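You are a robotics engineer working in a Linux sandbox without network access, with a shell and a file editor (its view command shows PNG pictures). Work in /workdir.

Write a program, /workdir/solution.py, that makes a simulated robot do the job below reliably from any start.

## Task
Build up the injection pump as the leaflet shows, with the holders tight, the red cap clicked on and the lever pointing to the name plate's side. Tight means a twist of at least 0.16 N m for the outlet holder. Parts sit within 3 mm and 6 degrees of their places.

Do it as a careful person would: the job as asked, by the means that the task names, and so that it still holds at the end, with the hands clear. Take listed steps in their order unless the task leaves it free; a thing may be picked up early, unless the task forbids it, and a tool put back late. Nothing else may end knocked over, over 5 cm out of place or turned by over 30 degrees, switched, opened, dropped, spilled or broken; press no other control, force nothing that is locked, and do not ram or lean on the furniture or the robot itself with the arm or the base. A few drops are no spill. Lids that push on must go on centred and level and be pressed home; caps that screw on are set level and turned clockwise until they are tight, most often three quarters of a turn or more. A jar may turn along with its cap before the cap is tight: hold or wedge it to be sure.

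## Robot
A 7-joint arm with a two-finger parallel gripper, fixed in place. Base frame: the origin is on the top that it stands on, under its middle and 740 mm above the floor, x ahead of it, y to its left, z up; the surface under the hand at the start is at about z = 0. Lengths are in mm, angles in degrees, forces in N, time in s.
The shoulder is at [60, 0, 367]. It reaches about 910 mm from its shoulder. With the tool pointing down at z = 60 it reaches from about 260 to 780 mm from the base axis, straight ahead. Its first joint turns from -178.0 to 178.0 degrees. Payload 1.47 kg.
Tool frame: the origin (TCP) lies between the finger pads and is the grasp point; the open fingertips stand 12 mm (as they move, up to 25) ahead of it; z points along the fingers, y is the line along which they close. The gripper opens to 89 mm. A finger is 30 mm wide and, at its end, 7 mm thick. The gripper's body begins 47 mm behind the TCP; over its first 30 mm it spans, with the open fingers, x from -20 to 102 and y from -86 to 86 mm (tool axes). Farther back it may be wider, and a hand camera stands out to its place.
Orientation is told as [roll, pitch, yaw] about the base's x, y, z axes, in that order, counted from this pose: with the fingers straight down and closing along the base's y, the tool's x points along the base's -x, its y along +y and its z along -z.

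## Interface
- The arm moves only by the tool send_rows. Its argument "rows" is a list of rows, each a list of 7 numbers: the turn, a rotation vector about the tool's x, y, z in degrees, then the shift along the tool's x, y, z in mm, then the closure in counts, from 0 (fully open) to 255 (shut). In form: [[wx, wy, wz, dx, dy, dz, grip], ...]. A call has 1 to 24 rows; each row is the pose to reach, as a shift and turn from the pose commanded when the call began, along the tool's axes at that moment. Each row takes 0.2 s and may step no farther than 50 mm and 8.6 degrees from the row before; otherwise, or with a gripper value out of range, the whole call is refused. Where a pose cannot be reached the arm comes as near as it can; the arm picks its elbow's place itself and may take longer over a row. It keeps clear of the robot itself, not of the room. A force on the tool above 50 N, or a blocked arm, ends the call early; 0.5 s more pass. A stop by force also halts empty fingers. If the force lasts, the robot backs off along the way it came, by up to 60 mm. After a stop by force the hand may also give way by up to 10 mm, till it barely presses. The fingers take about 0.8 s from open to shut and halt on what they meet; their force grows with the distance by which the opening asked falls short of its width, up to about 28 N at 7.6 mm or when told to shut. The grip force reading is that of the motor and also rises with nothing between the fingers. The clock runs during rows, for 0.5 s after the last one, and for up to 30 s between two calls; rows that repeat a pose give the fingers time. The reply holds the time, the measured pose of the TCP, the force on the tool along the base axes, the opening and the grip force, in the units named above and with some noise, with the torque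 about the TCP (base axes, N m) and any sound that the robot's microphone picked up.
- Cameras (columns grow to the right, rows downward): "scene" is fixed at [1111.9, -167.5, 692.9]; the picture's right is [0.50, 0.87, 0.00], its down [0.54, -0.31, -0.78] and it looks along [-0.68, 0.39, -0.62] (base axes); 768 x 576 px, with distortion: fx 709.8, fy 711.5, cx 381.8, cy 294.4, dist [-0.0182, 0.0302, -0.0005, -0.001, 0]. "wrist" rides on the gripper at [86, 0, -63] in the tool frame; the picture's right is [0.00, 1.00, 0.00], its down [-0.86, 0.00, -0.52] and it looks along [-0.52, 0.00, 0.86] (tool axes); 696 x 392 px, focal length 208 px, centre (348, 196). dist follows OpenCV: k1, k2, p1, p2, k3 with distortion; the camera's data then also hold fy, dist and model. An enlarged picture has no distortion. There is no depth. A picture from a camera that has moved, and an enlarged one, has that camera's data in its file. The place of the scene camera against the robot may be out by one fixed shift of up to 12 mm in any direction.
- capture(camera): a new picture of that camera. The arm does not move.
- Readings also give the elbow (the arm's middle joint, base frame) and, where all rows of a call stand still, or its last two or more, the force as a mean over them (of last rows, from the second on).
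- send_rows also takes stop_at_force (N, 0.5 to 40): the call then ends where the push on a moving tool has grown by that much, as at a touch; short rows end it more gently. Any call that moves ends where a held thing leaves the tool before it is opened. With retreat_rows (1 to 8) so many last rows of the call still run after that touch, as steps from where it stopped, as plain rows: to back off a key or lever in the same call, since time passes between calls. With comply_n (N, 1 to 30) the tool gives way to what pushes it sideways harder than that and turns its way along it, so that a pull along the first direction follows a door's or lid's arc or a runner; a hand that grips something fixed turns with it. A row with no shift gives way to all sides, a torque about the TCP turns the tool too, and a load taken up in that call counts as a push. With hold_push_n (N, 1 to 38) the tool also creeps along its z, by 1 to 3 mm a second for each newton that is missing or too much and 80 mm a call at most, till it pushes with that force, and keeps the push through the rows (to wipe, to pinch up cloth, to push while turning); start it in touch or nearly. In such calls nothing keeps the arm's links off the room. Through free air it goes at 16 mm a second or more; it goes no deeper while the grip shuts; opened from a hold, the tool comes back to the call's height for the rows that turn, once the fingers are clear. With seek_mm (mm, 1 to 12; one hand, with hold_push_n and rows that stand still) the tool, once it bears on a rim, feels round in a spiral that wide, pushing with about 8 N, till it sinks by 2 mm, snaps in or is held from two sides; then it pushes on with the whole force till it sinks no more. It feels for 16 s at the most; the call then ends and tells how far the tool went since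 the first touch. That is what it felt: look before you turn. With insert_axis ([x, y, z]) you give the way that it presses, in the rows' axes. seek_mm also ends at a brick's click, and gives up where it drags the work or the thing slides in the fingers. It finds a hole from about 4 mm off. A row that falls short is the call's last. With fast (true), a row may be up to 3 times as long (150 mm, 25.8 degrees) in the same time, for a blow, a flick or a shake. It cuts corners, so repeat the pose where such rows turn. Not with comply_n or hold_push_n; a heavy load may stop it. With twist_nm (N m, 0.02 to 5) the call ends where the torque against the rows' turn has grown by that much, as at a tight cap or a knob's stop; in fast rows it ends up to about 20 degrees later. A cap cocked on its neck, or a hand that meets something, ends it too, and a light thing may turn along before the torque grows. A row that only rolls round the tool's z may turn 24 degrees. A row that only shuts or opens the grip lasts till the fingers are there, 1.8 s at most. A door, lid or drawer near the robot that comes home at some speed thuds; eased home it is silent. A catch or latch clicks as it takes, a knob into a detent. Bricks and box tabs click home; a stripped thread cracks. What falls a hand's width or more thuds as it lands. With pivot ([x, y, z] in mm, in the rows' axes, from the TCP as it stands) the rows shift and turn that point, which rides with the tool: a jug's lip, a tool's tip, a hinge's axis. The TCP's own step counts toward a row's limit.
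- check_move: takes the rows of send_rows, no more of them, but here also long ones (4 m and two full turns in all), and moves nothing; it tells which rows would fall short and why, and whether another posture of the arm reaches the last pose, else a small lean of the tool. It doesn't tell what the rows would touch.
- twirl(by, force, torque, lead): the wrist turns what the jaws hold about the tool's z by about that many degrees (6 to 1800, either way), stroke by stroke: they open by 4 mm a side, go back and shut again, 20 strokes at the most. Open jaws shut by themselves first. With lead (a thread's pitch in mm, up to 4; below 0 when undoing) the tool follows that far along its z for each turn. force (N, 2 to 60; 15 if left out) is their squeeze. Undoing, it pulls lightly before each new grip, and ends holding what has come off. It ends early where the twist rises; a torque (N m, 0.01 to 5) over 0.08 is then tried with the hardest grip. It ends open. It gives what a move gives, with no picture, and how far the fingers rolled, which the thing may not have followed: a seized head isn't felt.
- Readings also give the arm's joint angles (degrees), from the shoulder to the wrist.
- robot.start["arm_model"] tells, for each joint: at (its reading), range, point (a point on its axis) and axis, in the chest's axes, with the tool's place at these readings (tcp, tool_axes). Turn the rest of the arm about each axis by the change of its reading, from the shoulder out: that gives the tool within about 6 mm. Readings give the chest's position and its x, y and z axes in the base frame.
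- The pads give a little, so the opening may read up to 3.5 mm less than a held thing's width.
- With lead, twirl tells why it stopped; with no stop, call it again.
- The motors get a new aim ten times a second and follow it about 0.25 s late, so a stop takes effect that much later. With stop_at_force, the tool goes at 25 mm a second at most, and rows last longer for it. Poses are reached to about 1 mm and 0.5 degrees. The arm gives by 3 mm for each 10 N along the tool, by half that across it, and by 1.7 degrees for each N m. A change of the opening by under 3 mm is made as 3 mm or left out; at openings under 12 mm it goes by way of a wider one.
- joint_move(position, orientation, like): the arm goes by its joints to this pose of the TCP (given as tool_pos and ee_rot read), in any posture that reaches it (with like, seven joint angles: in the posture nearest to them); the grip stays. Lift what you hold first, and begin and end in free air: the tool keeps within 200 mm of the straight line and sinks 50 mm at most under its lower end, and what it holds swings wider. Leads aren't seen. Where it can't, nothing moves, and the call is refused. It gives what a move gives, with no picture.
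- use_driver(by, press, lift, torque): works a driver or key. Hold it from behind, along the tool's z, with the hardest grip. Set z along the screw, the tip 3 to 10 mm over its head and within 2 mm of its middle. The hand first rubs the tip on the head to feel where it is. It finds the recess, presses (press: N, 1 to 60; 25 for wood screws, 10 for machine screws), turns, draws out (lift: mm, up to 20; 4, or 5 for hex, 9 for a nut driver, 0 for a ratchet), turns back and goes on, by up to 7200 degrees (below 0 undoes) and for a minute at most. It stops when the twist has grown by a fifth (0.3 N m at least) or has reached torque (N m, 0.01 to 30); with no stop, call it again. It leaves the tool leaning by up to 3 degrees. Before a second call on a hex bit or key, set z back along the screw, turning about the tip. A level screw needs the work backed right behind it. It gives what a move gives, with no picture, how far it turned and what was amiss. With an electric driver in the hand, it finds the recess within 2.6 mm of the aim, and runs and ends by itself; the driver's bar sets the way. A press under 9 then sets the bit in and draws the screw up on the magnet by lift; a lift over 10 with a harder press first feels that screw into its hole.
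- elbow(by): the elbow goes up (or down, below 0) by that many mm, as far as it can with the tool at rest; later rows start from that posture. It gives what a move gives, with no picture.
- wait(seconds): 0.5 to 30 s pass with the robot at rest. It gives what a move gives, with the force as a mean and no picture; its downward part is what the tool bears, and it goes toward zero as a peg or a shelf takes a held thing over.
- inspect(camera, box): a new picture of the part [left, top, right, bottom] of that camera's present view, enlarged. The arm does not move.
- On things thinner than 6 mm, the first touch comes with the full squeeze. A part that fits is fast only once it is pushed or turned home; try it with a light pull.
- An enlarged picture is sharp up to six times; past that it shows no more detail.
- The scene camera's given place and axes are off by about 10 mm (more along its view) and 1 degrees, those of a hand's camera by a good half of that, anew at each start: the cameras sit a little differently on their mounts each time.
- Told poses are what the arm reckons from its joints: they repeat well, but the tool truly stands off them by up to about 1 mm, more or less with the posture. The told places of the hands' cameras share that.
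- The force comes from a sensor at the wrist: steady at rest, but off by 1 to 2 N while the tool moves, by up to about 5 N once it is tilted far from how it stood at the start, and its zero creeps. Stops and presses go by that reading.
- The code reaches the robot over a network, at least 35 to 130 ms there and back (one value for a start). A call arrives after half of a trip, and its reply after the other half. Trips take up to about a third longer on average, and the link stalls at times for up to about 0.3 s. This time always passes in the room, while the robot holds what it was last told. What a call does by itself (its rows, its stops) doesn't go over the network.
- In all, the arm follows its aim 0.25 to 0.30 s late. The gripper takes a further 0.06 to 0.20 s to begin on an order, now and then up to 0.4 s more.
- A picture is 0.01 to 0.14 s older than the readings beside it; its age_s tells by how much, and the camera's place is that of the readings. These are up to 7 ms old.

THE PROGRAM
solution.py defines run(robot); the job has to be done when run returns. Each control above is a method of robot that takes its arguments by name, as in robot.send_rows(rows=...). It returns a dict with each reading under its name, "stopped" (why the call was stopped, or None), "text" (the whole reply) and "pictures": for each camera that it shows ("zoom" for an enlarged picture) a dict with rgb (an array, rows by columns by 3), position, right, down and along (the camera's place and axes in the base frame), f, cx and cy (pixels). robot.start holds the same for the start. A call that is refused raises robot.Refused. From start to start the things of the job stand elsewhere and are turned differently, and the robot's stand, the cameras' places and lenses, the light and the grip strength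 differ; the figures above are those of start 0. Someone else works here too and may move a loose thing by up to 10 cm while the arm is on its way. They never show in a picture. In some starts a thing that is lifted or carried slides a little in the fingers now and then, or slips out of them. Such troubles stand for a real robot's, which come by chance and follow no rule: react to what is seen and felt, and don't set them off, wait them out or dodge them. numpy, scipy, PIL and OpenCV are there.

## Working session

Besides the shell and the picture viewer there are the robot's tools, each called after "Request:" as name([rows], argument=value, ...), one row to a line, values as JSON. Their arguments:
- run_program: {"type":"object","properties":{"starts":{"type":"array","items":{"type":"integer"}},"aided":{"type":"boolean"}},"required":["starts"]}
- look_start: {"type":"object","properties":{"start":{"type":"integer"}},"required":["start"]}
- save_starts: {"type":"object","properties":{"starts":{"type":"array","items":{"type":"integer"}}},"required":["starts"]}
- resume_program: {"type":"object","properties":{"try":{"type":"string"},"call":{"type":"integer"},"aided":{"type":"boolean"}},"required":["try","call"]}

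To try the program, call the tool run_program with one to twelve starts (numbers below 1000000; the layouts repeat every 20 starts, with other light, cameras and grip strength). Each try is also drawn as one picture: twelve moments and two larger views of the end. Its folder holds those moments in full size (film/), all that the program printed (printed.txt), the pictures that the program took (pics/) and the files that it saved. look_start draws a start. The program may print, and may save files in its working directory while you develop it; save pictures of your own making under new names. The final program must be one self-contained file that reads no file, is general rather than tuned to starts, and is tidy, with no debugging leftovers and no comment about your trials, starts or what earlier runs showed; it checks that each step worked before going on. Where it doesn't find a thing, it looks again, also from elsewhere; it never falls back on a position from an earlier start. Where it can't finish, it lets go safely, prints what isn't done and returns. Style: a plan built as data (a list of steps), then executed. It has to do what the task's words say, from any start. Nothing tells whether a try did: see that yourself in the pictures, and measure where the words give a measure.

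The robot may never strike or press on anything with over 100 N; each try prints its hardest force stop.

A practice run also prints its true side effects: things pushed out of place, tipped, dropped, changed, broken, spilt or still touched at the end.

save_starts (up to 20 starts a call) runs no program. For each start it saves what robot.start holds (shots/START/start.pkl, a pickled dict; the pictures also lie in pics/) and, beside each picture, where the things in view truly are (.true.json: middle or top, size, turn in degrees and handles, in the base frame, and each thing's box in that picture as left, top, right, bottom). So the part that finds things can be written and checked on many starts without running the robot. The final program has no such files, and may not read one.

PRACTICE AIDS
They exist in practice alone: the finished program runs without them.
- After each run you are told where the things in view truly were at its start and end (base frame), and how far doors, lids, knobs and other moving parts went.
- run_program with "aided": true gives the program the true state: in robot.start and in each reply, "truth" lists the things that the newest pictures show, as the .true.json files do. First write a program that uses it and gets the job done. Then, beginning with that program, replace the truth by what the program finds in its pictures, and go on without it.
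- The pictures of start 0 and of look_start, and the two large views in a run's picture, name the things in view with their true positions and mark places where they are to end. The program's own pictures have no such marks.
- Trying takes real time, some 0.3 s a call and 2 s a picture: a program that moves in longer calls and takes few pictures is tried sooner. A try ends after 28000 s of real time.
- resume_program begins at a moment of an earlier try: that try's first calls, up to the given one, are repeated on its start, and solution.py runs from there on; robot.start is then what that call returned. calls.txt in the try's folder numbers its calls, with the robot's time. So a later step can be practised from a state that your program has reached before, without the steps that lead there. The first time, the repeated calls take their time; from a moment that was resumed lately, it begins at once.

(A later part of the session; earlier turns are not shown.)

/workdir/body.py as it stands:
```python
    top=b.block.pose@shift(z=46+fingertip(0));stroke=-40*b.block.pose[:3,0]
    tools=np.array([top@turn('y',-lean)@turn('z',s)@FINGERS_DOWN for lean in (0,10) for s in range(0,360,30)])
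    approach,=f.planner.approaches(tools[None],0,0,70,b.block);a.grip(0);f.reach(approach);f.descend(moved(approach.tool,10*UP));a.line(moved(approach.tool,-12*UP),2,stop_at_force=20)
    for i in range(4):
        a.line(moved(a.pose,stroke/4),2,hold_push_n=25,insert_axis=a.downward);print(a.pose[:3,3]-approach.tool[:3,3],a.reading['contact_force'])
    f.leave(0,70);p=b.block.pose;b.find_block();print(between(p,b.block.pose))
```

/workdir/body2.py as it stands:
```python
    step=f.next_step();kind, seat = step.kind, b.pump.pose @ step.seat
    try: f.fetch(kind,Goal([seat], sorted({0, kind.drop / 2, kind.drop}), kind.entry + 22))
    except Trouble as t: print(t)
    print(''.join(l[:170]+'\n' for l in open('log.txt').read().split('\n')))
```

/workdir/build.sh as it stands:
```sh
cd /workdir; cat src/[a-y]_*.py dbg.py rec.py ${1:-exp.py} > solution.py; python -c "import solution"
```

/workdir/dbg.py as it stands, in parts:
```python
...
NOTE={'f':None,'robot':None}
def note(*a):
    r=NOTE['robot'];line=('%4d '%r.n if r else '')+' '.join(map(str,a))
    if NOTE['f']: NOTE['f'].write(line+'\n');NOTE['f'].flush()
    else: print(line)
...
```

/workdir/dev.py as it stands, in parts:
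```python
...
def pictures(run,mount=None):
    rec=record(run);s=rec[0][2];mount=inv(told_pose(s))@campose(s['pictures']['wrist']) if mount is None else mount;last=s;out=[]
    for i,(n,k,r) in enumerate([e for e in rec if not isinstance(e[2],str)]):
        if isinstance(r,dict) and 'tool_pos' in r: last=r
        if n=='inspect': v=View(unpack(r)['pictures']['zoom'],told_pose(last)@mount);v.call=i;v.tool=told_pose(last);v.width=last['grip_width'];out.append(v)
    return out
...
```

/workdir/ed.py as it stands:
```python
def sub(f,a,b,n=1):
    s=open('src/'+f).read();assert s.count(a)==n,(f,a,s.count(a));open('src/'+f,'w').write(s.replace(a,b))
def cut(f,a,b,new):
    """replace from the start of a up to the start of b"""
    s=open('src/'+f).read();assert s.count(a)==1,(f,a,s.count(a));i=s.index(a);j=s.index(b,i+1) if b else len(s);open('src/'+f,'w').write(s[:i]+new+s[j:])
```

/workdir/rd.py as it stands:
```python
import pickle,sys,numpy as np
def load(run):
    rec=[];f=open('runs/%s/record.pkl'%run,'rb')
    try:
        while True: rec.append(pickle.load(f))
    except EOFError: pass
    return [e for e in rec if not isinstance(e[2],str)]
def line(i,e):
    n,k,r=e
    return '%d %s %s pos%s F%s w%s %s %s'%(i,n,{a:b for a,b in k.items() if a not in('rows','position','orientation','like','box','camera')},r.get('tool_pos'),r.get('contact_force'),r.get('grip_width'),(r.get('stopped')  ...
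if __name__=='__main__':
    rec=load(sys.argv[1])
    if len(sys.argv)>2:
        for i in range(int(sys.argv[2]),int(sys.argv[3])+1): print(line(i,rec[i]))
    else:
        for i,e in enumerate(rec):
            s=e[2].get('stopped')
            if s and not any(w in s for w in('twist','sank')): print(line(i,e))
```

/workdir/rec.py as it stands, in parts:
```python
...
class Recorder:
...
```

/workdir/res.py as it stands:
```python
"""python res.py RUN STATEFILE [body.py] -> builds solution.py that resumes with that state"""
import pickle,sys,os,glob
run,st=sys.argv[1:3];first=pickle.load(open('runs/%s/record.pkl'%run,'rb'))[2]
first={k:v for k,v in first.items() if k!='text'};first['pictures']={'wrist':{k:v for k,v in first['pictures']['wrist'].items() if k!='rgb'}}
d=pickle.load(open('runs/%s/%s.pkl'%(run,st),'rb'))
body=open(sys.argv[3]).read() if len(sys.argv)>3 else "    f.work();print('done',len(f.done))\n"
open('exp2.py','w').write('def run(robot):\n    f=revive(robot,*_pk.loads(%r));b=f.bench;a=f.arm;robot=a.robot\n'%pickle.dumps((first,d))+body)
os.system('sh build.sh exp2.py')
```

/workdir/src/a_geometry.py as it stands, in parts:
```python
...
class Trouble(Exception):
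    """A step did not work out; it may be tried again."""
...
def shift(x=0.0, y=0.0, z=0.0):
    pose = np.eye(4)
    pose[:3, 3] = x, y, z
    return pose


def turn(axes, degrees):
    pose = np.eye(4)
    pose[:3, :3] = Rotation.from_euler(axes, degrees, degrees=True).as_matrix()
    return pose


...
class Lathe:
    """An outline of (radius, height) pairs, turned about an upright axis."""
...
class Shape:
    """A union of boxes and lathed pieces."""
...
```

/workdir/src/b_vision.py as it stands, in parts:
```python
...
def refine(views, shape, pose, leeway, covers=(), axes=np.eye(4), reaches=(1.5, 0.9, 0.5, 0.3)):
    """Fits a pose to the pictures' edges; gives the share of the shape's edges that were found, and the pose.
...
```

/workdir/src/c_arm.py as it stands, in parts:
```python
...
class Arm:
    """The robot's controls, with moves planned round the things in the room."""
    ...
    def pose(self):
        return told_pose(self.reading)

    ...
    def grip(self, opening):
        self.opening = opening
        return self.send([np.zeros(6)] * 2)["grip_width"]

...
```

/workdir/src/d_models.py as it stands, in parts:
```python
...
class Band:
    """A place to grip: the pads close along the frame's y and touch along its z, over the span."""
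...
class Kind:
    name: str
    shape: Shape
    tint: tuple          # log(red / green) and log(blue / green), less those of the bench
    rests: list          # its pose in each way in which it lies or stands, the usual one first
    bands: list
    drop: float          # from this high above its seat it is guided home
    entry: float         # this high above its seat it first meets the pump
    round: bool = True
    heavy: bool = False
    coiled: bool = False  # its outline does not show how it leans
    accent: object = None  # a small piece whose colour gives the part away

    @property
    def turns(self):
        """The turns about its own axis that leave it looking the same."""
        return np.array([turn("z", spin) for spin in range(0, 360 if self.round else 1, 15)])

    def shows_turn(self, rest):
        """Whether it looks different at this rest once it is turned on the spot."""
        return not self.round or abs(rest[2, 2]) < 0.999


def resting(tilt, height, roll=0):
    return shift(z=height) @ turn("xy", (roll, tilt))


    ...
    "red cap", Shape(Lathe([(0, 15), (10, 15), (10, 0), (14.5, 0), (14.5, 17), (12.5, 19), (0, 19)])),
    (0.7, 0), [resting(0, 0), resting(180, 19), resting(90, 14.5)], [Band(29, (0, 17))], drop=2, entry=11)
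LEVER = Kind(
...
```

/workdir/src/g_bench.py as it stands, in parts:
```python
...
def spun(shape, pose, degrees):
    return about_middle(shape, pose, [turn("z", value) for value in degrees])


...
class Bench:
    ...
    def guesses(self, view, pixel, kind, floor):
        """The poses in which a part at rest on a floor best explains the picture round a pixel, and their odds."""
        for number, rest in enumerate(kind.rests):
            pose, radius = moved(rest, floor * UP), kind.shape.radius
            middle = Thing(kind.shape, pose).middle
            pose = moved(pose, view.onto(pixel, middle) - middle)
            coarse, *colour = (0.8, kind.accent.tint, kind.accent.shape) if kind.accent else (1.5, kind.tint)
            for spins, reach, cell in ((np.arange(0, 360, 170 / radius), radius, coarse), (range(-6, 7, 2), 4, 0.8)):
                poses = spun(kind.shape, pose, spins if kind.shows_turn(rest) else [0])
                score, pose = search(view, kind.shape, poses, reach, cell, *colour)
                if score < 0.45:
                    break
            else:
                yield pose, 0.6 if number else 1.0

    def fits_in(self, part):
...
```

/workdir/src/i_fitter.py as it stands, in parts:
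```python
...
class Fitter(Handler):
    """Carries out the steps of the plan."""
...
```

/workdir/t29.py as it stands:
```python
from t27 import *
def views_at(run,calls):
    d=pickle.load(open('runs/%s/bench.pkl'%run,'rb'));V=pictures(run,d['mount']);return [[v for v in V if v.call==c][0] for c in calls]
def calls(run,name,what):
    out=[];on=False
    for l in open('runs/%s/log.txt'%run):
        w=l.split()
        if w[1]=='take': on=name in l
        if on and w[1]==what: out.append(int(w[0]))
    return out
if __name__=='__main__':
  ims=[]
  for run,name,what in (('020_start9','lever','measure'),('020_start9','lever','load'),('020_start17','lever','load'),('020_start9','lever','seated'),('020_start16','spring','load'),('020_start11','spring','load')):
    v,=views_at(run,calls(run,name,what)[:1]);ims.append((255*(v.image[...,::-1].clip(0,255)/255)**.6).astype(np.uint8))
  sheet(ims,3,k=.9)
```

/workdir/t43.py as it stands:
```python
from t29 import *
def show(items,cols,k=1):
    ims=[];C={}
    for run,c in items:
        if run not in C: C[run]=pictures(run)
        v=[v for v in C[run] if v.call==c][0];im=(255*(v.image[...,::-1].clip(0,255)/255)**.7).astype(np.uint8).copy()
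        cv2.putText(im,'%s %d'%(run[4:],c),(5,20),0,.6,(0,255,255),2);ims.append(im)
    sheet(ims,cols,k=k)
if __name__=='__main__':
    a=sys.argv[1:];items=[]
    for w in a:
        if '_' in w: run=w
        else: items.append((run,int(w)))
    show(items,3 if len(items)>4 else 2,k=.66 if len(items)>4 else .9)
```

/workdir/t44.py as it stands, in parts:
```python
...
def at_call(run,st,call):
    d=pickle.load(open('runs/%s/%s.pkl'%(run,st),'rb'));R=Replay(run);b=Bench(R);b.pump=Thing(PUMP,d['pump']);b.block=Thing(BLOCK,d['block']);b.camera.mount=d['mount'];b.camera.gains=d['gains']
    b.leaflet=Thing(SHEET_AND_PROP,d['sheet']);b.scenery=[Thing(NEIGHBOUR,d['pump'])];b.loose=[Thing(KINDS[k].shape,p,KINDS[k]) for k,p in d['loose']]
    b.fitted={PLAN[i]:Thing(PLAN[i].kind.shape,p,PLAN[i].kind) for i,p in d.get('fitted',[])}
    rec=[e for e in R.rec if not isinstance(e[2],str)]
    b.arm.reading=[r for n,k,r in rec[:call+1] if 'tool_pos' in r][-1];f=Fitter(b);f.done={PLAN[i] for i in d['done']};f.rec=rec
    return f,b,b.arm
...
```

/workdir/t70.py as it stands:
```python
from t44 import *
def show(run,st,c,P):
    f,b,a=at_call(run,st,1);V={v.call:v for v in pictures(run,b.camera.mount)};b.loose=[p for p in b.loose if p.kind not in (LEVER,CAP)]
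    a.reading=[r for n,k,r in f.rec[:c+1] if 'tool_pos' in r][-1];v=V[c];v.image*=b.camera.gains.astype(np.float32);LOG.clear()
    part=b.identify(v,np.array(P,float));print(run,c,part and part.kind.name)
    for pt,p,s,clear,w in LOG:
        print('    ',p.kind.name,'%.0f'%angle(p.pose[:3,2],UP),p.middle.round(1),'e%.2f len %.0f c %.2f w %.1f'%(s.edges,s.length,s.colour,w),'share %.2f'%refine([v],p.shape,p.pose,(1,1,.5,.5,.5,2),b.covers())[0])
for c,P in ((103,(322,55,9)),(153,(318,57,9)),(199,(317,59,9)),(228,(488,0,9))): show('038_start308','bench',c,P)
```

View /workdir/my/a.png

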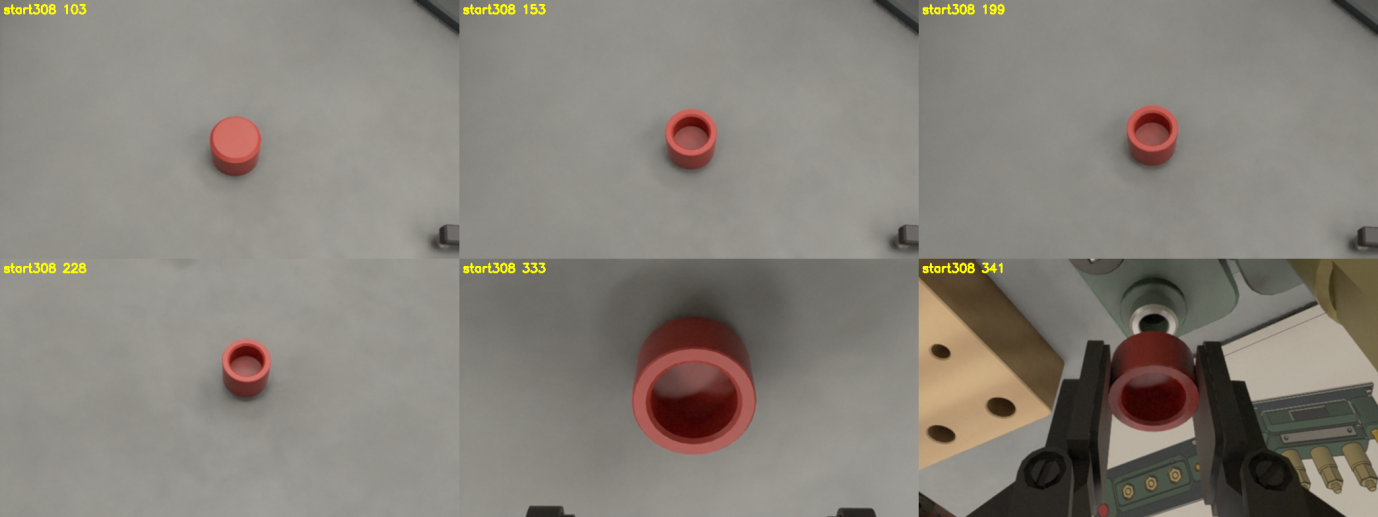

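```bash
cd /workdir; cat > t71.py <<'E'
from t44 import *
f,b,a=at_call('038_start308','bench',1);V={v.call:v for v in pictures('038_start308',b.camera.mount)}
def cap(ri,d,c): return Shape(Lathe([(0,d),(ri,d),(ri,c),(ri+c,0),(14.5-c,0),(14.5,c),(14.5,17),(12.5,19),(0,19)] if c else [(0,d),(ri,d),(ri,0),(14.5,0),(14.5,17),(12.5,19),(0,19)]))
res=[]
for ri in (10,10.2,10.4,10.6):
 for d in (13,14,15,16,17):
  for c in (0,.6):
    s=cap(ri,d,c);sh=[refine([V[k]],s,shift(*P,19)@turn('y',180),(1,1,.5,.5,.5,2))[0] for k,P in ((153,(318.7,56.3)),(199,(317.7,58.7)),(228,(487.9,-.5)),(333,(487.9,-.5)))]
    res.append((np.mean(sh),ri,d,c,np.round(sh,2)))
for r in sorted(res,key=lambda r:-r[0])[:8]: print(r)
print([r for r in res if r[1:4]==(10,15,0)])
E
OMP_NUM_THREADS=1 python t71.py; cat > t72.py <<'E'
import pickle,numpy as np
R=pickle.load(open('my/hyp0.pkl','rb'))+pickle.load(open('my/hyp1.pkl','rb'))
first={'pumping element':0,'delivery valve':90,'delivery spring':0,'outlet holder':96.6,'red cap':0,'lever':0,'dipstick':93.7}
for odds in (.6,.8,1):
    res={}
    for run,c,sc,name,H in R:
        W=lambda h:h[6]*h[8]**3*(1 if abs(h[2]-first[h[1]])<3.5 else odds/.6)
        good=[W(h) for h in H if h[0]];bad=[(W(h),h[1],h[2]) for h in H if not h[0]]
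        if good and bad: res.setdefault(sc>2.5,[]).append((round(float(max(good)/max(max(bad)[0],1e-9)),2),name[-5:],max(bad)[1][-5:],max(bad)[2]))
    print(odds,{bool(k):sorted(v)[:5] for k,v in res.items()})
E
python t72.py
```

```text
(np.float64(0.771451475925524), 10, 14, 0, array([0.75, 0.8 , 0.77, 0.77]))
(np.float64(0.7691759487219054), 10, 16, 0, array([0.78, 0.8 , 0.73, 0.76]))
(np.float64(0.7631562181447503), 10, 17, 0, array([0.75, 0.79, 0.74, 0.78]))
(np.float64(0.7608395123790374), 10, 15, 0, array([0.77, 0.78, 0.72, 0.78]))
(np.float64(0.7508198422581984), 10, 13, 0, array([0.75, 0.76, 0.72, 0.77]))
(np.float64(0.7117973582394835), 10.2, 16, 0, array([0.71, 0.7 , 0.7 , 0.75]))
(np.float64(0.7108489414593363), 10.2, 14, 0, array([0.69, 0.7 , 0.71, 0.74]))
(np.float64(0.7107570162198973), 10.2, 17, 0, array([0.7 , 0.72, 0.68, 0.74]))
[(np.float64(0.7608395123790374), 10, 15, 0, array([0.77, 0.78, 0.72, 0.78]))]
0.6 {True: [(2.25, 'lever', 'lever', 176), (2.93, 'lever', 'lever', 176), (2.94, 'lever', 'lever', 176), (4.2, 'lever', 'lever', 176), (7.75, 'lever', 'lever', 176)], False: [(1.36, 'stick', 'lever', 90), (1.42, 'lever', 'lever', 176), (1.62, 'stick', 'lever', 90), (1.74, 'lever', 'lever', 176), (1.89, 'ement', 'lever', 90)]}
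0.8 {True: [(1.68, 'lever', 'lever', 176), (2.2, 'lever', 'lever', 176), (2.21, 'lever', 'lever', 176), (3.15, 'lever', 'lever', 176), (5.81, 'lever', 'lever', 176)], False: [(1.02, 'stick', 'lever', 90), (1.06, 'lever', 'lever', 176), (1.22, 'stick', 'lever', 90), (1.31, 'lever', 'lever', 176), (1.66, 'stick', 'lever', 90)]}
1 {True: [(1.35, 'lever', 'lever', 176), (1.76, 'lever', 'lever', 176), (1.77, 'lever', 'lever', 176), (2.52, 'lever', 'lever', 176), (4.65, 'lever', 'lever', 176)], False: [(0.82, 'stick', 'lever', 90), (0.85, 'lever', 'lever', 176), (0.97, 'stick', 'lever', 90), (1.05, 'lever', 'lever', 176), (1.33, 'stick', 'lever', 90)]}
```

```bash
cd /workdir; cat > t73.py <<'E'
import pickle,numpy as np
R=pickle.load(open('my/hyp0.pkl','rb'))+pickle.load(open('my/hyp1.pkl','rb'))
for near in (1,0):
  out=[]
  for run,c,sc,name,H in R:
    if name=='red cap' and (sc>2.5)==near:
        W=lambda h:h[6]*h[8]**3;g=max(W(h) for h in H if h[0]);out.append(round(float(max([W(h)/.6 for h in H if not h[0] and h[1]==name],default=0)/g),2))
  print(near,sorted(out))
E
python t73.py; python t43.py 038_start308 76 128 177 81
```

```text
1 [0.07, 0.07, 0.07, 0.08, 0.09, 0.09, 0.09, 0.09, 0.09, 0.09, 0.09, 0.1, 0.1, 0.11, 0.11, 0.11, 0.12, 0.12, 0.14, 0.14, 0.14, 0.15]
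0 [0.01, 0.01, 0.02, 0.02, 0.02, 0.03, 0.03, 0.03, 0.03, 0.05, 0.06, 0.06, 0.07, 0.08, 0.08, 0.09, 0.09, 0.09, 0.11, 0.11, 0.13, 0.21]
```

View /workdir/my/a.png

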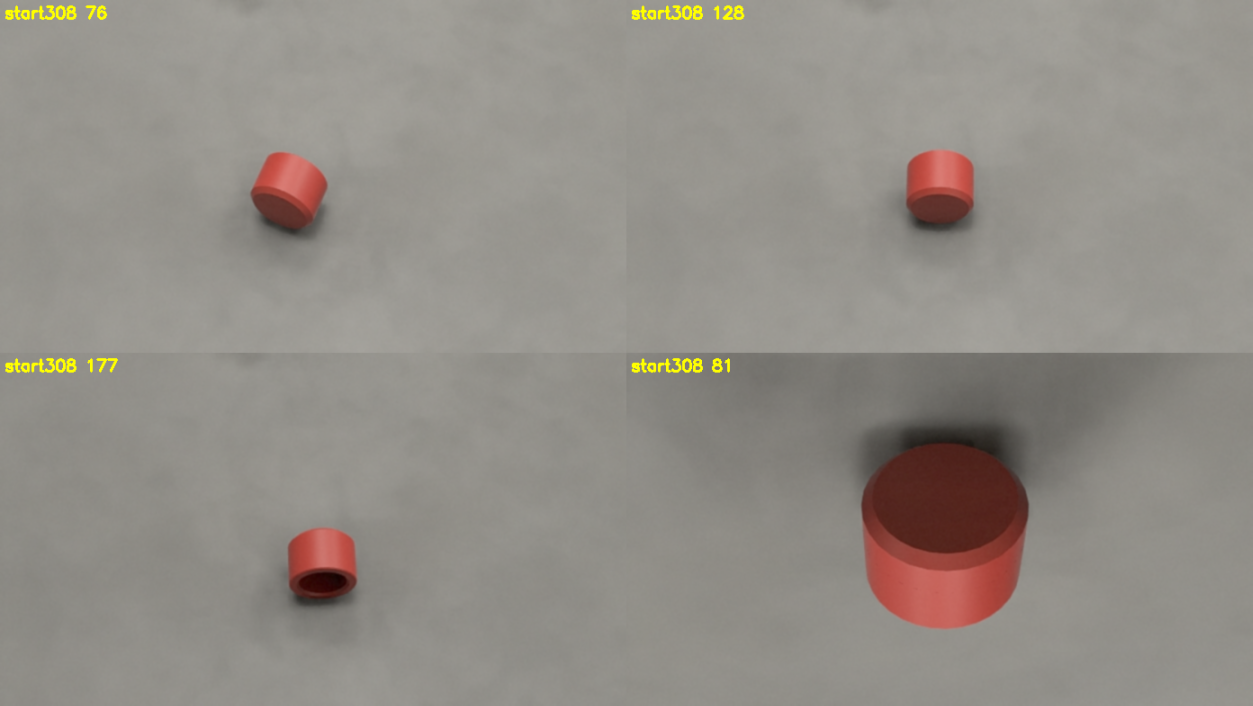

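```bash
cd /workdir; cat > e1.py <<'E'
from ed import *
sub('d_models.py',"""    accent: object = None""","""    odds: float = 0.6     # how a match with one of its unusual rests counts against one with the usual
    accent: object = None""")
sub('d_models.py',"""resting(90, 14.5)], [Band(29, (0, 17))], drop=2, entry=11)""","""resting(90, 14.5)], [Band(29, (0, 17))], drop=2, entry=11, odds=2)""")
sub('g_bench.py',"""                yield pose, 0.6 if number else 1.0
""","""                for way_round in spun(kind.shape, pose, (0, 180) if kind.shows_turn(rest) else [0]):
                    yield way_round, kind.odds if number else 1.0
""")
E
python e1.py; sh build.sh; sed -i 's/^for c,P in (/for c,P in ((76,(468,-23,14)),(128,(479,-23,14)),(177,(482,-33,14)),/; s/p.middle.round(1),/p.middle.round(1),p.pose[:2,2].round(1),/' t70.py; OMP_NUM_THREADS=1 python t70.py | grep -v element
```

```text
038_start308 76 red cap
     delivery valve 90 [462.3 -16.1  11.5] [-0.9  0.5] e0.51 len 190 c 0.20 w 0.1 share 0.19
     delivery valve 131 [465.  -37.5  13. ] [-0.3 -0.7] e0.52 len 182 c 0.49 w 0.0 share 0.17
     red cap 0 [466.3 -20.9   9.5] [0. 0.] e0.47 len 206 c 0.63 w 0.3 share 0.26
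     red cap 90 [467.4 -24.4  14.4] [-0.4 -0.9] e0.87 len 164 c 0.64 w 108.4 share 0.95
     red cap 91 [468.  -23.   14.5] [0.4 0.9] e0.77 len 180 c 0.65 w 22.4 share 0.58
038_start308 128 red cap
     delivery valve 90 [469.6 -17.6  11.5] [-1.   0.1] e0.50 len 177 c 0.24 w 0.2 share 0.26
     delivery valve 90 [470.4 -17.5  11.5] [ 1.  -0.1] e0.43 len 168 c 0.26 w 0.0 share 0.21
     red cap 0 [478.4 -18.9   9.5] [-0.  0.] e0.56 len 202 c 0.65 w 0.5 share 0.25
     red cap 180 [478.5 -19.    9.5] [-0.  0.] e0.41 len 206 c 0.64 w 0.2 share 0.26
     red cap 90 [478.4 -22.7  14.3] [-0. -1.] e0.86 len 168 c 0.64 w 112.4 share 0.95
     red cap 90 [478.4 -21.1  14.5] [0. 1.] e0.76 len 196 c 0.64 w 43.6 share 0.71
038_start308 177 red cap
     delivery valve 90 [483.5 -45.3  11.5] [-0. -1.] e0.50 len 218 c 0.44 w 0.2 share 0.24
     red cap 0 [481.9 -31.4   9.5] [0. 0.] e0.49 len 202 c 0.53 w 0.3 share 0.27
     red cap 90 [481.9 -32.7  14.3] [-0.  1.] e0.88 len 194 c 0.56 w 55.6 share 0.73
038_start308 103 red cap
     red cap 0 [322.6  55.3   9.4] [ 0. -0.] e0.96 len 200 c 0.80 w 73.9 share 0.89
     red cap 180 [323.3  54.6   9.3] [-0.  0.] e0.63 len 213 c 0.77 w 19.8 share 0.59
     red cap 90 [325.2  51.   14.5] [-0.5  0.9] e0.46 len 184 c 0.76 w 0.7 share 0.30
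     red cap 90 [325.4  50.8  14.5] [ 0.5 -0.9] e0.47 len 165 c 0.73 w 0.7 share 0.30
038_start308 153 red cap
     red cap 0 [317.8  57.2   9.5] [-0.  0.] e0.93 len 200 c 0.65 w 34.2 share 0.73
     red cap 180 [318.7  56.3   9.3] [ 0. -0.] e0.89 len 202 c 0.66 w 87.3 share 0.80
     red cap 90 [322.2  51.8  14.5] [-0.6  0.8] e0.58 len 189 c 0.64 w 2.0 share 0.32
     red cap 90 [321.5  52.5  14.4] [ 0.6 -0.8] e0.52 len 170 c 0.65 w 2.5 share 0.40
038_start308 199 red cap
     red cap 0 [316.9  59.6   9.5] [-0.  0.] e0.93 len 202 c 0.62 w 33.9 share 0.73
     red cap 180 [317.7  58.7   9.3] [ 0. -0.] e0.88 len 216 c 0.64 w 88.8 share 0.80
     red cap 90 [321.1  53.9  14.5] [-0.6  0.8] e0.61 len 188 c 0.62 w 3.5 share 0.37
     red cap 90 [320.9  54.1  14.5] [ 0.6 -0.8] e0.52 len 162 c 0.62 w 2.6 share 0.41
038_start308 228 red cap
     red cap 0 [488.    0.6   9.5] [0. 0.] e0.92 len 200 c 0.66 w 34.7 share 0.73
     red cap 180 [487.9  -0.8   9.3] [-0. -0.] e0.90 len 206 c 0.69 w 67.4 share 0.72
     red cap 90 [487.5  -7.   14.5] [0.1 1. ] e0.63 len 186 c 0.65 w 4.0 share 0.37
     red cap 90 [487.4  -8.2  14.5] [-0.1 -1. ] e0.57 len 177 c 0.63 w 1.7 share 0.32
```

```bash
cd /workdir; head -3 runs/035_start313/calls.txt | cut -c1-150; wc -l runs/035_start313/calls.txt; sed -n '540,546p' runs/035_start313/calls.txt | cut -c1-120; OMP_NUM_THREADS=1 python rd.py 035_start313 149 154 | cut -c1-150; cat rec.py | head -40
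```

```text
1 0.1 s capture
2 3.1 s joint_move
3 4.3 s wait
612 runs/035_start313/calls.txt
540 823.4 s send_rows
541 824.5 s wait
542 824.6 s inspect
543 824.8 s inspect
544 839.4 s send_rows
545 840.5 s joint_move
546 843.8 s joint_move
149 send_rows {} pos[304.0, 289.4, 206.3] F[0.7, -0.3, -0.2] w33.5  
150 wait {'seconds': 0.5} pos[304.0, 289.4, 206.2] F[0.6, -0.3, -0.3] w33.5  
151 inspect {} posNone FNone wNone  
152 inspect {} posNone FNone wNone  
153 send_rows {} pos[304.0, 289.4, 206.2] F[0.5, -0.2, -0.5] w39.6  
154 joint_move {} pos[304.4, 289.8, 256.1] F[0.6, -0.5, -0.3] w39.6  

import pickle as _pk, time as _tm
class Recorder:
    def __init__(s,robot):
        s.r=robot; s.start=robot.start; s.Refused=robot.Refused; s.f=open('record.pkl','wb'); s.n=0; s.put('start',{},robot.start)
    def put(s,name,k,r):
        if isinstance(r,dict):
            r=dict(r); r['pictures']={c:dict(p,rgb=cv2.imencode('.png',p['rgb'])[1]) for c,p in (r.get('pictures') or {}).items()}
        _pk.dump((name,k,r),s.f); s.f.flush()
    def __getattr__(s,name):
        def f(**k):
            pass
            try: r=getattr(s.r,name)(**k)
            except s.Refused as e: s.put(name,k,str(e)); raise
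            s.n+=1; s.put(name,k,r); return r
        return f
np.set_printoptions(precision=2,suppress=True,linewidth=170)
```

```bash
cd /workdir; python res.py 035_start313 state152 body2.py; cat > exp_drop.py <<'E'
_run=run
def run(robot):
    robot=Recorder(robot);NOTE.update(f=open('log.txt','w'),robot=robot)
    rng=np.random.default_rng(int(abs(robot.start['tool_pos'][0])*100+robot.start['pictures']['scene']['rgb'].sum()%1000));old=Arm.swing;st=dict(seen=set(),k=None)
    olds=Fitter.insert
    def insert(self,step,goal):
        st['k']=step not in st['seen'] and rng.uniform()<DROP.get(step.kind.name.split()[-1],0);st['seen'].add(step);return olds(self,step,goal)
    def swing(self,start,end,target=None):
        if self.held and st['k']:
            st['k']=False;old(self,start,start+(end-start)*rng.uniform(.05,.95));note('DROP',self.held.kind.name,self.pose[:3,3].round())
            self.grip(self.width+12);self.grip(0);raise Trouble('test drop')
        return old(self,start,end,target)
    Arm.swing=swing;Fitter.insert=insert
    _run(robot)
DROP=dict(element=.35,valve=.35,spring=.35,holder=.25,lever=.6,cap=.6,dipstick=.6)
E
```

```text
(no output)
```

Request:
resume_program(try="035_start313", call=543)

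```text
start 313: the program ran to its end; ended at 908 s after 32 calls; force stops 0; side effects: fip valve2 is still touched; picture: runs/039_start313/film.png
truly, at the start (base frame, mm): pumping element middle [388.0, 46.0, 26.0], turned -118.0 degrees; delivery valve middle [540.0, 275.0, 53.0], turned 0.0 degrees; delivery spring middle [540.0, 225.0, 57.0], turned 0.0 degrees; pumping element middle [488.0, 310.0, 26.0], turned 167.0 degrees; delivery valve middle [590.0, 275.0, 53.0], turned 0.0 degrees; delivery spring middle [590.0, 225.0, 57.0], turned 0.0 degrees; pumping element middle [646.0, 460.0, 26.0], turned -46.0 degrees; delivery valve middle [640.0, 275.0, 53.0], turned 0.0 degrees; delivery spring middle [640.0, 225.0, 57.0], turned 0.0 degrees; dipstick middle [709.0, 329.0, 8.0], turned -176.0 degrees; speed lever middle [309.0, 94.0, 8.0], turned 174.0 degrees; outlet holder middle [408.0, 148.0, 17.0], turned -153.0 degrees; outlet holder middle [239.0, 91.0, 17.0], turned -85.0 degrees; outlet holder middle [562.0, 78.0, 17.0], turned -162.0 degrees; breather cap middle [353.0, 351.0, 10.0], turned 177.0 degrees; pump parts block middle [590.0, 250.0, 27.0], turned 0.0 degrees
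truly, at the end (base frame, mm): pumping element middle [232.0, 275.0, 95.0], turned -71.0 degrees; delivery valve middle [232.0, 275.0, 128.0], turned 28.0 degrees; delivery spring middle [540.0, 225.0, 57.0], turned 0.0 degrees; pumping element middle [290.0, 275.0, 95.0], turned -175.0 degrees; delivery valve middle [286.0, 278.0, 133.0], turned 62.0 degrees; delivery spring middle [590.0, 225.0, 57.0], turned 0.0 degrees; pumping element middle [348.0, 275.0, 95.0], turned 72.0 degrees; delivery valve middle [481.0, 325.0, 81.0], turned 68.0 degrees; delivery spring middle [640.0, 225.0, 57.0], turned 0.0 degrees; dipstick middle [709.0, 329.0, 8.0], turned -176.0 degrees; speed lever middle [309.0, 94.0, 8.0], turned 174.0 degrees; outlet holder middle [408.0, 148.0, 17.0], turned -153.0 degrees; outlet holder middle [239.0, 91.0, 17.0], turned -85.0 degrees; outlet holder middle [562.0, 78.0, 17.0], turned -162.0 degrees; breather cap middle [353.0, 351.0, 10.0], turned 177.0 degrees; pump parts block middle [590.0, 250.0, 27.0], turned 0.0 degrees
   1 take delivery valve [450. 398.  13.] RELAY cost 7.6 tilt 21/150 w23
   6 measure 0.02 [-1.04 -3.55  1.21 -0.13  0.   -0.1 ]
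  15 examine pumping element [436. 329.  26.] 0 -> None
  18 mark [436. 329.  26.] None
  21 mark [484. 326.  10.] ('delivery valve', array([482., 326.,  11.]))
  21 take delivery valve [482. 326.  11.] direct cost 8.6 tilt 0/90 w23
  25 measure 0.77 [-0.05  0.21 -0.02  0.37  0.1  -0.  ]
  31 grip 23 22.8 [-0.37 -0.67  0.37 -0.1  -0.12 -0.27]
```

```bash
cd /workdir; sh build.sh exp_drop.py
```

```text
(no output)
```

Request:
run_program(starts=[400,401,402,403,404,405])

```text
start 400: the program ran to its end; ended at 3371 s after 1666 calls; force stops 0; side effects: none; picture: runs/040_start400/film.png
truly, at the start (base frame, mm): pumping element middle [610.0, 71.0, 26.0], turned 35.0 degrees; delivery valve middle [590.0, 325.0, 53.0], turned 0.0 degrees; delivery spring middle [590.0, 275.0, 57.0], turned 0.0 degrees; pumping element middle [754.0, 206.0, 26.0], turned 20.0 degrees; delivery valve middle [640.0, 325.0, 53.0], turned 0.0 degrees; delivery spring middle [640.0, 275.0, 57.0], turned 0.0 degrees; pumping element middle [441.0, 223.0, 26.0], turned -107.0 degrees; delivery valve middle [690.0, 325.0, 53.0], turned 0.0 degrees; delivery spring middle [690.0, 275.0, 57.0], turned 0.0 degrees; dipstick middle [751.0, 393.0, 8.0], turned -147.0 degrees; speed lever middle [194.0, 123.0, 8.0], turned 140.0 degrees; outlet holder middle [407.0, 44.0, 17.0], turned 89.0 degrees; outlet holder middle [311.0, 201.0, 17.0], turned 50.0 degrees; outlet holder middle [518.0, 408.0, 17.0], turned 94.0 degrees; breather cap middle [443.0, 427.0, 10.0], turned -33.0 degrees; leaflet middle [357.0, 597.0, 133.0], turned 3.0 degrees
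truly, at the end (base frame, mm): pumping element middle [282.0, 325.0, 95.0], turned 97.0 degrees; delivery valve middle [173.0, 453.0, 12.0], turned 96.0 degrees; delivery spring middle [590.0, 275.0, 57.0], turned 0.0 degrees; pumping element middle [340.0, 325.0, 95.0], turned -121.0 degrees; delivery valve middle [283.0, 325.0, 128.0], turned 45.0 degrees; delivery spring middle [640.0, 275.0, 57.0], turned 0.0 degrees; pumping element middle [398.0, 325.0, 95.0], turned 168.0 degrees; delivery valve middle [630.0, 362.0, 62.0], turned 4.0 degrees; delivery spring middle [690.0, 275.0, 57.0], turned 0.0 degrees; dipstick middle [751.0, 393.0, 8.0], turned -147.0 degrees; speed lever middle [194.0, 123.0, 8.0], turned 140.0 degrees; outlet holder middle [406.0, 43.0, 17.0], turned 136.0 degrees; outlet holder middle [311.0, 201.0, 17.0], turned 50.0 degrees; outlet holder middle [518.0, 408.0, 17.0], turned 94.0 degrees; breather cap middle [443.0, 427.0, 10.0], turned -33.0 degrees; pump parts block middle [640.0, 300.0, 27.0], turned 0.0 degrees
pumping element 1: test drop
pumping element 2: test drop
pumping element 3: the part did not come up with the hand
pumping element 3: the arm was stopped on its way: the held thing left the tool; the commanded pose is now the measured one
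delivery valve 1: test drop
delivery valve 2: test drop
delivery valve 2: the delivery valve could not be taken
delivery valve 2: the delivery valve could not be taken
delivery valve 2: the delivery valve could not be taken
delivery valve 2: the delivery valve could not be taken
delivery valve 2: the delivery valve could not be taken
Not done: delivery valve 2, delivery valve 3, delivery spring 1, delivery spring 2, delivery spring 3, outlet holder 1, outlet holder 2, outlet holder 3, lever, red cap, dipstick.

start 401: the program ran to its end; ended at 2609 s after 1074 calls; force stops 0; side effects: none; picture: runs/040_start401/film.png
truly, at the start (base frame, mm): pumping element middle [567.0, 46.0, 26.0], turned -119.0 degrees; delivery valve middle [604.0, 289.0, 53.0], turned -4.0 degrees; delivery spring middle [600.0, 239.0, 57.0], turned -4.0 degrees; pumping element middle [495.0, 215.0, 26.0], turned 74.0 degrees; delivery valve middle [653.0, 285.0, 53.0], turned -4.0 degrees; delivery spring middle [649.0, 235.0, 57.0], turned -4.0 degrees; pumping element middle [554.0, 398.0, 26.0], turned 161.0 degrees; delivery valve middle [703.0, 281.0, 53.0], turned -4.0 degrees; delivery spring middle [699.0, 232.0, 57.0], turned -4.0 degrees; dipstick middle [675.0, 451.0, 8.0], turned 131.0 degrees; speed lever middle [733.0, 446.0, 8.0], turned 155.0 degrees; outlet holder middle [218.0, 184.0, 17.0], turned -173.0 degrees; outlet holder middle [327.0, 199.0, 17.0], turned 24.0 degrees; outlet holder middle [445.0, 131.0, 17.0], turned -3.0 degrees; breather cap middle [506.0, 406.0, 10.0], turned -91.0 degrees
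truly, at the end (base frame, mm): dipstick middle [228.0, 325.0, 60.0], turned 28.0 degrees; speed lever middle [468.0, 285.0, 79.0], turned -1.0 degrees; outlet holder middle [340.0, 325.0, 133.0], turned -82.0 degrees; outlet holder middle [398.0, 325.0, 133.0], turned -164.0 degrees; outlet holder middle [282.0, 325.0, 133.0], turned -14.0 degrees; breather cap middle [468.0, 345.0, 81.0], turned -62.0 degrees; pump parts block middle [651.0, 260.0, 27.0], turned -4.0 degrees; leaflet middle [404.0, 557.0, 133.0], turned -5.0 degrees
delivery valve 2: test drop
delivery valve 3: the delivery valve could not be taken
outlet holder 1: the part did not come up with the hand
outlet holder 2: test drop
red cap: test drop
The pump is built up.

start 402: the program ran to its end; ended at 3488 s after 1779 calls; force stops 0; side effects: none; picture: runs/040_start402/film.png
truly, at the start (base frame, mm): pumping element middle [639.0, 413.0, 26.0], turned -31.0 degrees; delivery valve middle [620.0, 318.0, 53.0], turned -3.0 degrees; delivery spring middle [618.0, 268.0, 57.0], turned -3.0 degrees; pumping element middle [616.0, 89.0, 26.0], turned -78.0 degrees; delivery valve middle [670.0, 316.0, 53.0], turned -3.0 degrees; delivery spring middle [668.0, 266.0, 57.0], turned -3.0 degrees; pumping element middle [442.0, 433.0, 26.0], turned 47.0 degrees; delivery valve middle [720.0, 313.0, 53.0], turned -3.0 degrees; delivery spring middle [718.0, 263.0, 57.0], turned -3.0 degrees; dipstick middle [763.0, 271.0, 8.0], turned -21.0 degrees; speed lever middle [337.0, 209.0, 8.0], turned -156.0 degrees; outlet holder middle [449.0, 131.0, 17.0], turned -142.0 degrees; outlet holder middle [508.0, 140.0, 17.0], turned 40.0 degrees; outlet holder middle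 [725.0, 114.0, 17.0], turned 169.0 degrees; breather cap middle [552.0, 229.0, 10.0], turned -147.0 degrees; pump nut middle [105.0, 300.0, 90.0], turned 0.0 degrees
truly, at the end (base frame, mm): pumping element middle [390.0, 325.0, 95.0], turned 30.0 degrees; delivery valve middle [332.0, 324.0, 128.0], turned 11.0 degrees; delivery spring middle [618.0, 268.0, 57.0], turned -3.0 degrees; pumping element middle [332.0, 325.0, 95.0], turned -35.0 degrees; delivery valve middle [618.0, 337.0, 62.0], turned 6.0 degrees; delivery spring middle [668.0, 266.0, 57.0], turned -3.0 degrees; pumping element middle [448.0, 325.0, 95.0], turned -45.0 degrees; delivery valve middle [390.0, 325.0, 128.0], turned -2.0 degrees; delivery spring middle [718.0, 263.0, 57.0], turned -3.0 degrees; dipstick middle [763.0, 271.0, 8.0], turned -21.0 degrees; speed lever middle [337.0, 209.0, 8.0], turned -156.0 degrees; outlet holder middle [449.0, 131.0, 17.0], turned -142.0 degrees; outlet holder middle [508.0, 140.0, 17.0], turned 40.0 degrees; outlet holder middle [725.0, 114.0, 17.0], turned 169.0 degrees; breather cap middle [552.0, 229.0, 10.0], turned -147.0 degrees; pump parts block middle [669.0, 291.0, 27.0], turned -3.0 degrees
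pumping element 1: the arm was stopped on its way: the held thing left the tool; the commanded pose is now the measured one
pumping element 3: no pumping element is to be seen
pumping element 3: test drop
delivery valve 2: test drop
delivery valve 2: the delivery valve could not be taken
delivery valve 3: the delivery valve could not be taken
delivery valve 3: the delivery valve could not be taken
delivery valve 3: the delivery valve could not be taken
delivery valve 3: the delivery valve could not be taken
delivery valve 3: the delivery valve could not be taken
delivery valve 3: the delivery valve could not be taken
Not done: delivery valve 3, delivery spring 1, delivery spring 2, delivery spring 3, outlet holder 1, outlet holder 2, outlet holder 3, lever, red cap, dipstick.

start 403: the program ran to its end; ended at 1429 s after 708 calls; force stops 0; side effects: none; picture: runs/040_start403/film.png
truly, at the start (base frame, mm): pumping element middle [239.0, -363.0, 10.0], turned -89.0 degrees; delivery valve middle [330.0, -615.0, 53.0], turned -90.0 degrees; delivery spring middle [280.0, -615.0, 57.0], turned -90.0 degrees; pumping element middle [433.0, -745.0, 26.0], turned -93.0 degrees; delivery valve middle [331.0, -665.0, 53.0], turned -90.0 degrees; delivery spring middle [281.0, -665.0, 57.0], turned -90.0 degrees; pumping element middle [395.0, -533.0, 26.0], turned 38.0 degrees; delivery valve middle [331.0, -715.0, 53.0], turned -90.0 degrees; delivery spring middle [281.0, -715.0, 57.0], turned -90.0 degrees; dipstick middle [273.0, -551.0, 8.0], turned -89.0 degrees; speed lever middle [150.0, -351.0, 8.0], turned 80.0 degrees; outlet holder middle [153.0, -452.0, 17.0], turned -73.0 degrees; outlet holder middle [49.0, -253.0,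 17.0], turned 177.0 degrees; outlet holder middle [57.0, -574.0, 17.0], turned -90.0 degrees; breather cap middle [221.0, -223.0, 10.0], turned 177.0 degrees; pump nut middle [300.0, -55.0, 90.0], turned -90.0 degrees
truly, at the end (base frame, mm): pumping element middle [325.0, -282.0, 95.0], turned 155.0 degrees; delivery valve middle [325.0, -283.0, 128.0], turned -61.0 degrees; delivery spring middle [449.0, -412.0, 8.0], turned 101.0 degrees; pumping element middle [325.0, -398.0, 95.0], turned -71.0 degrees; delivery valve middle [325.0, -398.0, 128.0], turned -162.0 degrees; delivery spring middle [325.0, -283.0, 144.0], turned -43.0 degrees; pumping element middle [325.0, -340.0, 95.0], turned 39.0 degrees; delivery valve middle [325.0, -340.0, 128.0], turned 47.0 degrees; delivery spring middle [325.0, -339.0, 144.0], turned 75.0 degrees; dipstick middle [5.0, -423.0, 8.0], turned -87.0 degrees; speed lever middle [150.0, -351.0, 8.0], turned 80.0 degrees; outlet holder middle [153.0, -452.0, 17.0], turned -73.0 degrees; outlet holder middle [49.0, -253.0, 17.0], turned 177.0 degrees; outlet holder middle [57.0, -574.0, 17.0], turned -90.0 degrees; breather cap middle [221.0, -223.0, 10.0], turned 177.0 degrees; starter motor middle [900.0, -160.0, 182.0], turned -100.0 degrees
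pumping element 3: test drop
delivery valve 2: test drop
delivery spring 1: test drop
delivery spring 3: the delivery spring cannot be gripped where it is
delivery spring 3: the delivery spring cannot be gripped where it is
delivery spring 3: the delivery spring cannot be gripped where it is
delivery spring 3: the delivery spring cannot be gripped where it is
delivery spring 3: the delivery spring cannot be gripped where it is
delivery spring 3: the delivery spring cannot be gripped where it is
Not done: delivery spring 3, outlet holder 1, outlet holder 2, outlet holder 3, lever, red cap, dipstick.

start 404: the program ran to its end; ended at 1608 s after 818 calls; force stops 0; side effects: none; picture: runs/040_start404/film.png
truly, at the start (base frame, mm): pumping element middle [457.0, 211.0, 26.0], turned -25.0 degrees; delivery valve middle [590.0, 325.0, 53.0], turned 0.0 degrees; delivery spring middle [590.0, 275.0, 57.0], turned 0.0 degrees; pumping element middle [637.0, 517.0, 26.0], turned -137.0 degrees; delivery valve middle [640.0, 325.0, 53.0], turned 0.0 degrees; delivery spring middle [640.0, 275.0, 57.0], turned 0.0 degrees; pumping element middle [639.0, 101.0, 26.0], turned 64.0 degrees; delivery valve middle [690.0, 325.0, 53.0], turned 0.0 degrees; delivery spring middle [690.0, 275.0, 57.0], turned 0.0 degrees; dipstick middle [747.0, 237.0, 8.0], turned -174.0 degrees; speed lever middle [553.0, 139.0, 8.0], turned 144.0 degrees; outlet holder middle [384.0, 191.0, 17.0], turned 79.0 degrees; outlet holder middle [259.0, 196.0, 17.0], turned 164.0 degrees; outlet holder middle [412.0, 404.0, 17.0], turned 171.0 degrees; breather cap middle [399.0, 109.0, 10.0], turned 46.0 degrees; leaflet middle [375.0, 570.0, 133.0], turned 1.0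 degrees
truly, at the end (base frame, mm): dipstick middle [228.0, 325.0, 60.0], turned 90.0 degrees; speed lever middle [468.0, 285.0, 79.0], turned 0.0 degrees; outlet holder middle [282.0, 325.0, 133.0], turned 150.0 degrees; outlet holder middle [398.0, 325.0, 133.0], turned -73.0 degrees; outlet holder middle [340.0, 325.0, 133.0], turned -90.0 degrees; breather cap middle [468.0, 345.0, 81.0], turned -179.0 degrees; pump parts block middle [641.0, 300.0, 27.0], turned 0.0 degrees; leaflet middle [375.0, 571.0, 133.0], turned 1.0 degrees; pump nut middle [55.0, 300.0, 90.0], turned 0.0 degrees
delivery valve 1: test drop
delivery valve 3: test drop
delivery spring 2: test drop
dipstick: the part is not in the hand
The pump is built up.

start 405: the program ran to its end; ended at 674 s after 358 calls; force stops 0; side effects: none; picture: runs/040_start405/film.png
truly, at the start (base frame, mm): pumping element middle [806.0, 289.0, 26.0], turned 149.0 degrees; delivery valve middle [640.0, 277.0, 53.0], turned 1.0 degrees; delivery spring middle [641.0, 227.0, 57.0], turned 1.0 degrees; pumping element middle [568.0, -32.0, 26.0], turned -48.0 degrees; delivery valve middle [690.0, 278.0, 53.0], turned 1.0 degrees; delivery spring middle [691.0, 228.0, 57.0], turned 1.0 degrees; pumping element middle [495.0, 175.0, 26.0], turned -179.0 degrees; delivery valve middle [740.0, 279.0, 53.0], turned 1.0 degrees; delivery spring middle [741.0, 229.0, 57.0], turned 1.0 degrees; dipstick middle [471.0, 86.0, 8.0], turned -67.0 degrees; speed lever middle [553.0, 214.0, 8.0], turned -39.0 degrees; outlet holder middle [419.0, 105.0, 17.0], turned -68.0 degrees; outlet holder middle [478.0, 46.0, 17.0], turned 168.0 degrees; outlet holder middle [458.0,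 354.0, 17.0], turned 124.0 degrees; breather cap middle [619.0, 95.0, 10.0], turned 38.0 degrees; pump nut middle [105.0, 250.0, 90.0], turned 0.0 degrees
truly, at the end (base frame, mm): pumping element middle [448.0, 275.0, 95.0], turned -74.0 degrees; delivery valve middle [333.0, 275.0, 128.0], turned 30.0 degrees; delivery spring middle [641.0, 227.0, 57.0], turned 1.0 degrees; pumping element middle [390.0, 275.0, 95.0], turned -5.0 degrees; delivery valve middle [447.0, 363.0, 13.0], turned 102.0 degrees; delivery spring middle [691.0, 228.0, 57.0], turned 1.0 degrees; pumping element middle [333.0, 275.0, 95.0], turned -149.0 degrees; delivery valve middle [390.0, 275.0, 128.0], turned 139.0 degrees; delivery spring middle [741.0, 229.0, 57.0], turned 1.0 degrees; dipstick middle [471.0, 86.0, 8.0], turned -67.0 degrees; speed lever middle [553.0, 214.0, 8.0], turned -39.0 degrees; outlet holder middle [419.0, 105.0, 17.0], turned -68.0 degrees; outlet holder middle [478.0, 46.0, 17.0], turned 168.0 degrees; outlet holder middle [462.0, 389.0, 17.0], turned 83.0 degrees; breather cap middle [619.0, 95.0, 10.0], turned 38.0 degrees; starter motor middle [211.0, 849.0, 182.0], turned -10.0 degrees
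delivery valve 2: test drop
delivery valve 3: the delivery valve cannot be gripped where it is
delivery valve 3: the delivery valve cannot be gripped where it is
delivery valve 3: the delivery valve cannot be gripped where it is
delivery valve 3: the delivery valve cannot be gripped where it is
delivery valve 3: the delivery valve cannot be gripped where it is
delivery valve 3: the delivery valve cannot be gripped where it is
Not done: delivery valve 3, delivery spring 1, delivery spring 2, delivery spring 3, outlet holder 1, outlet holder 2, outlet holder 3, lever, red cap, dipstick.
```

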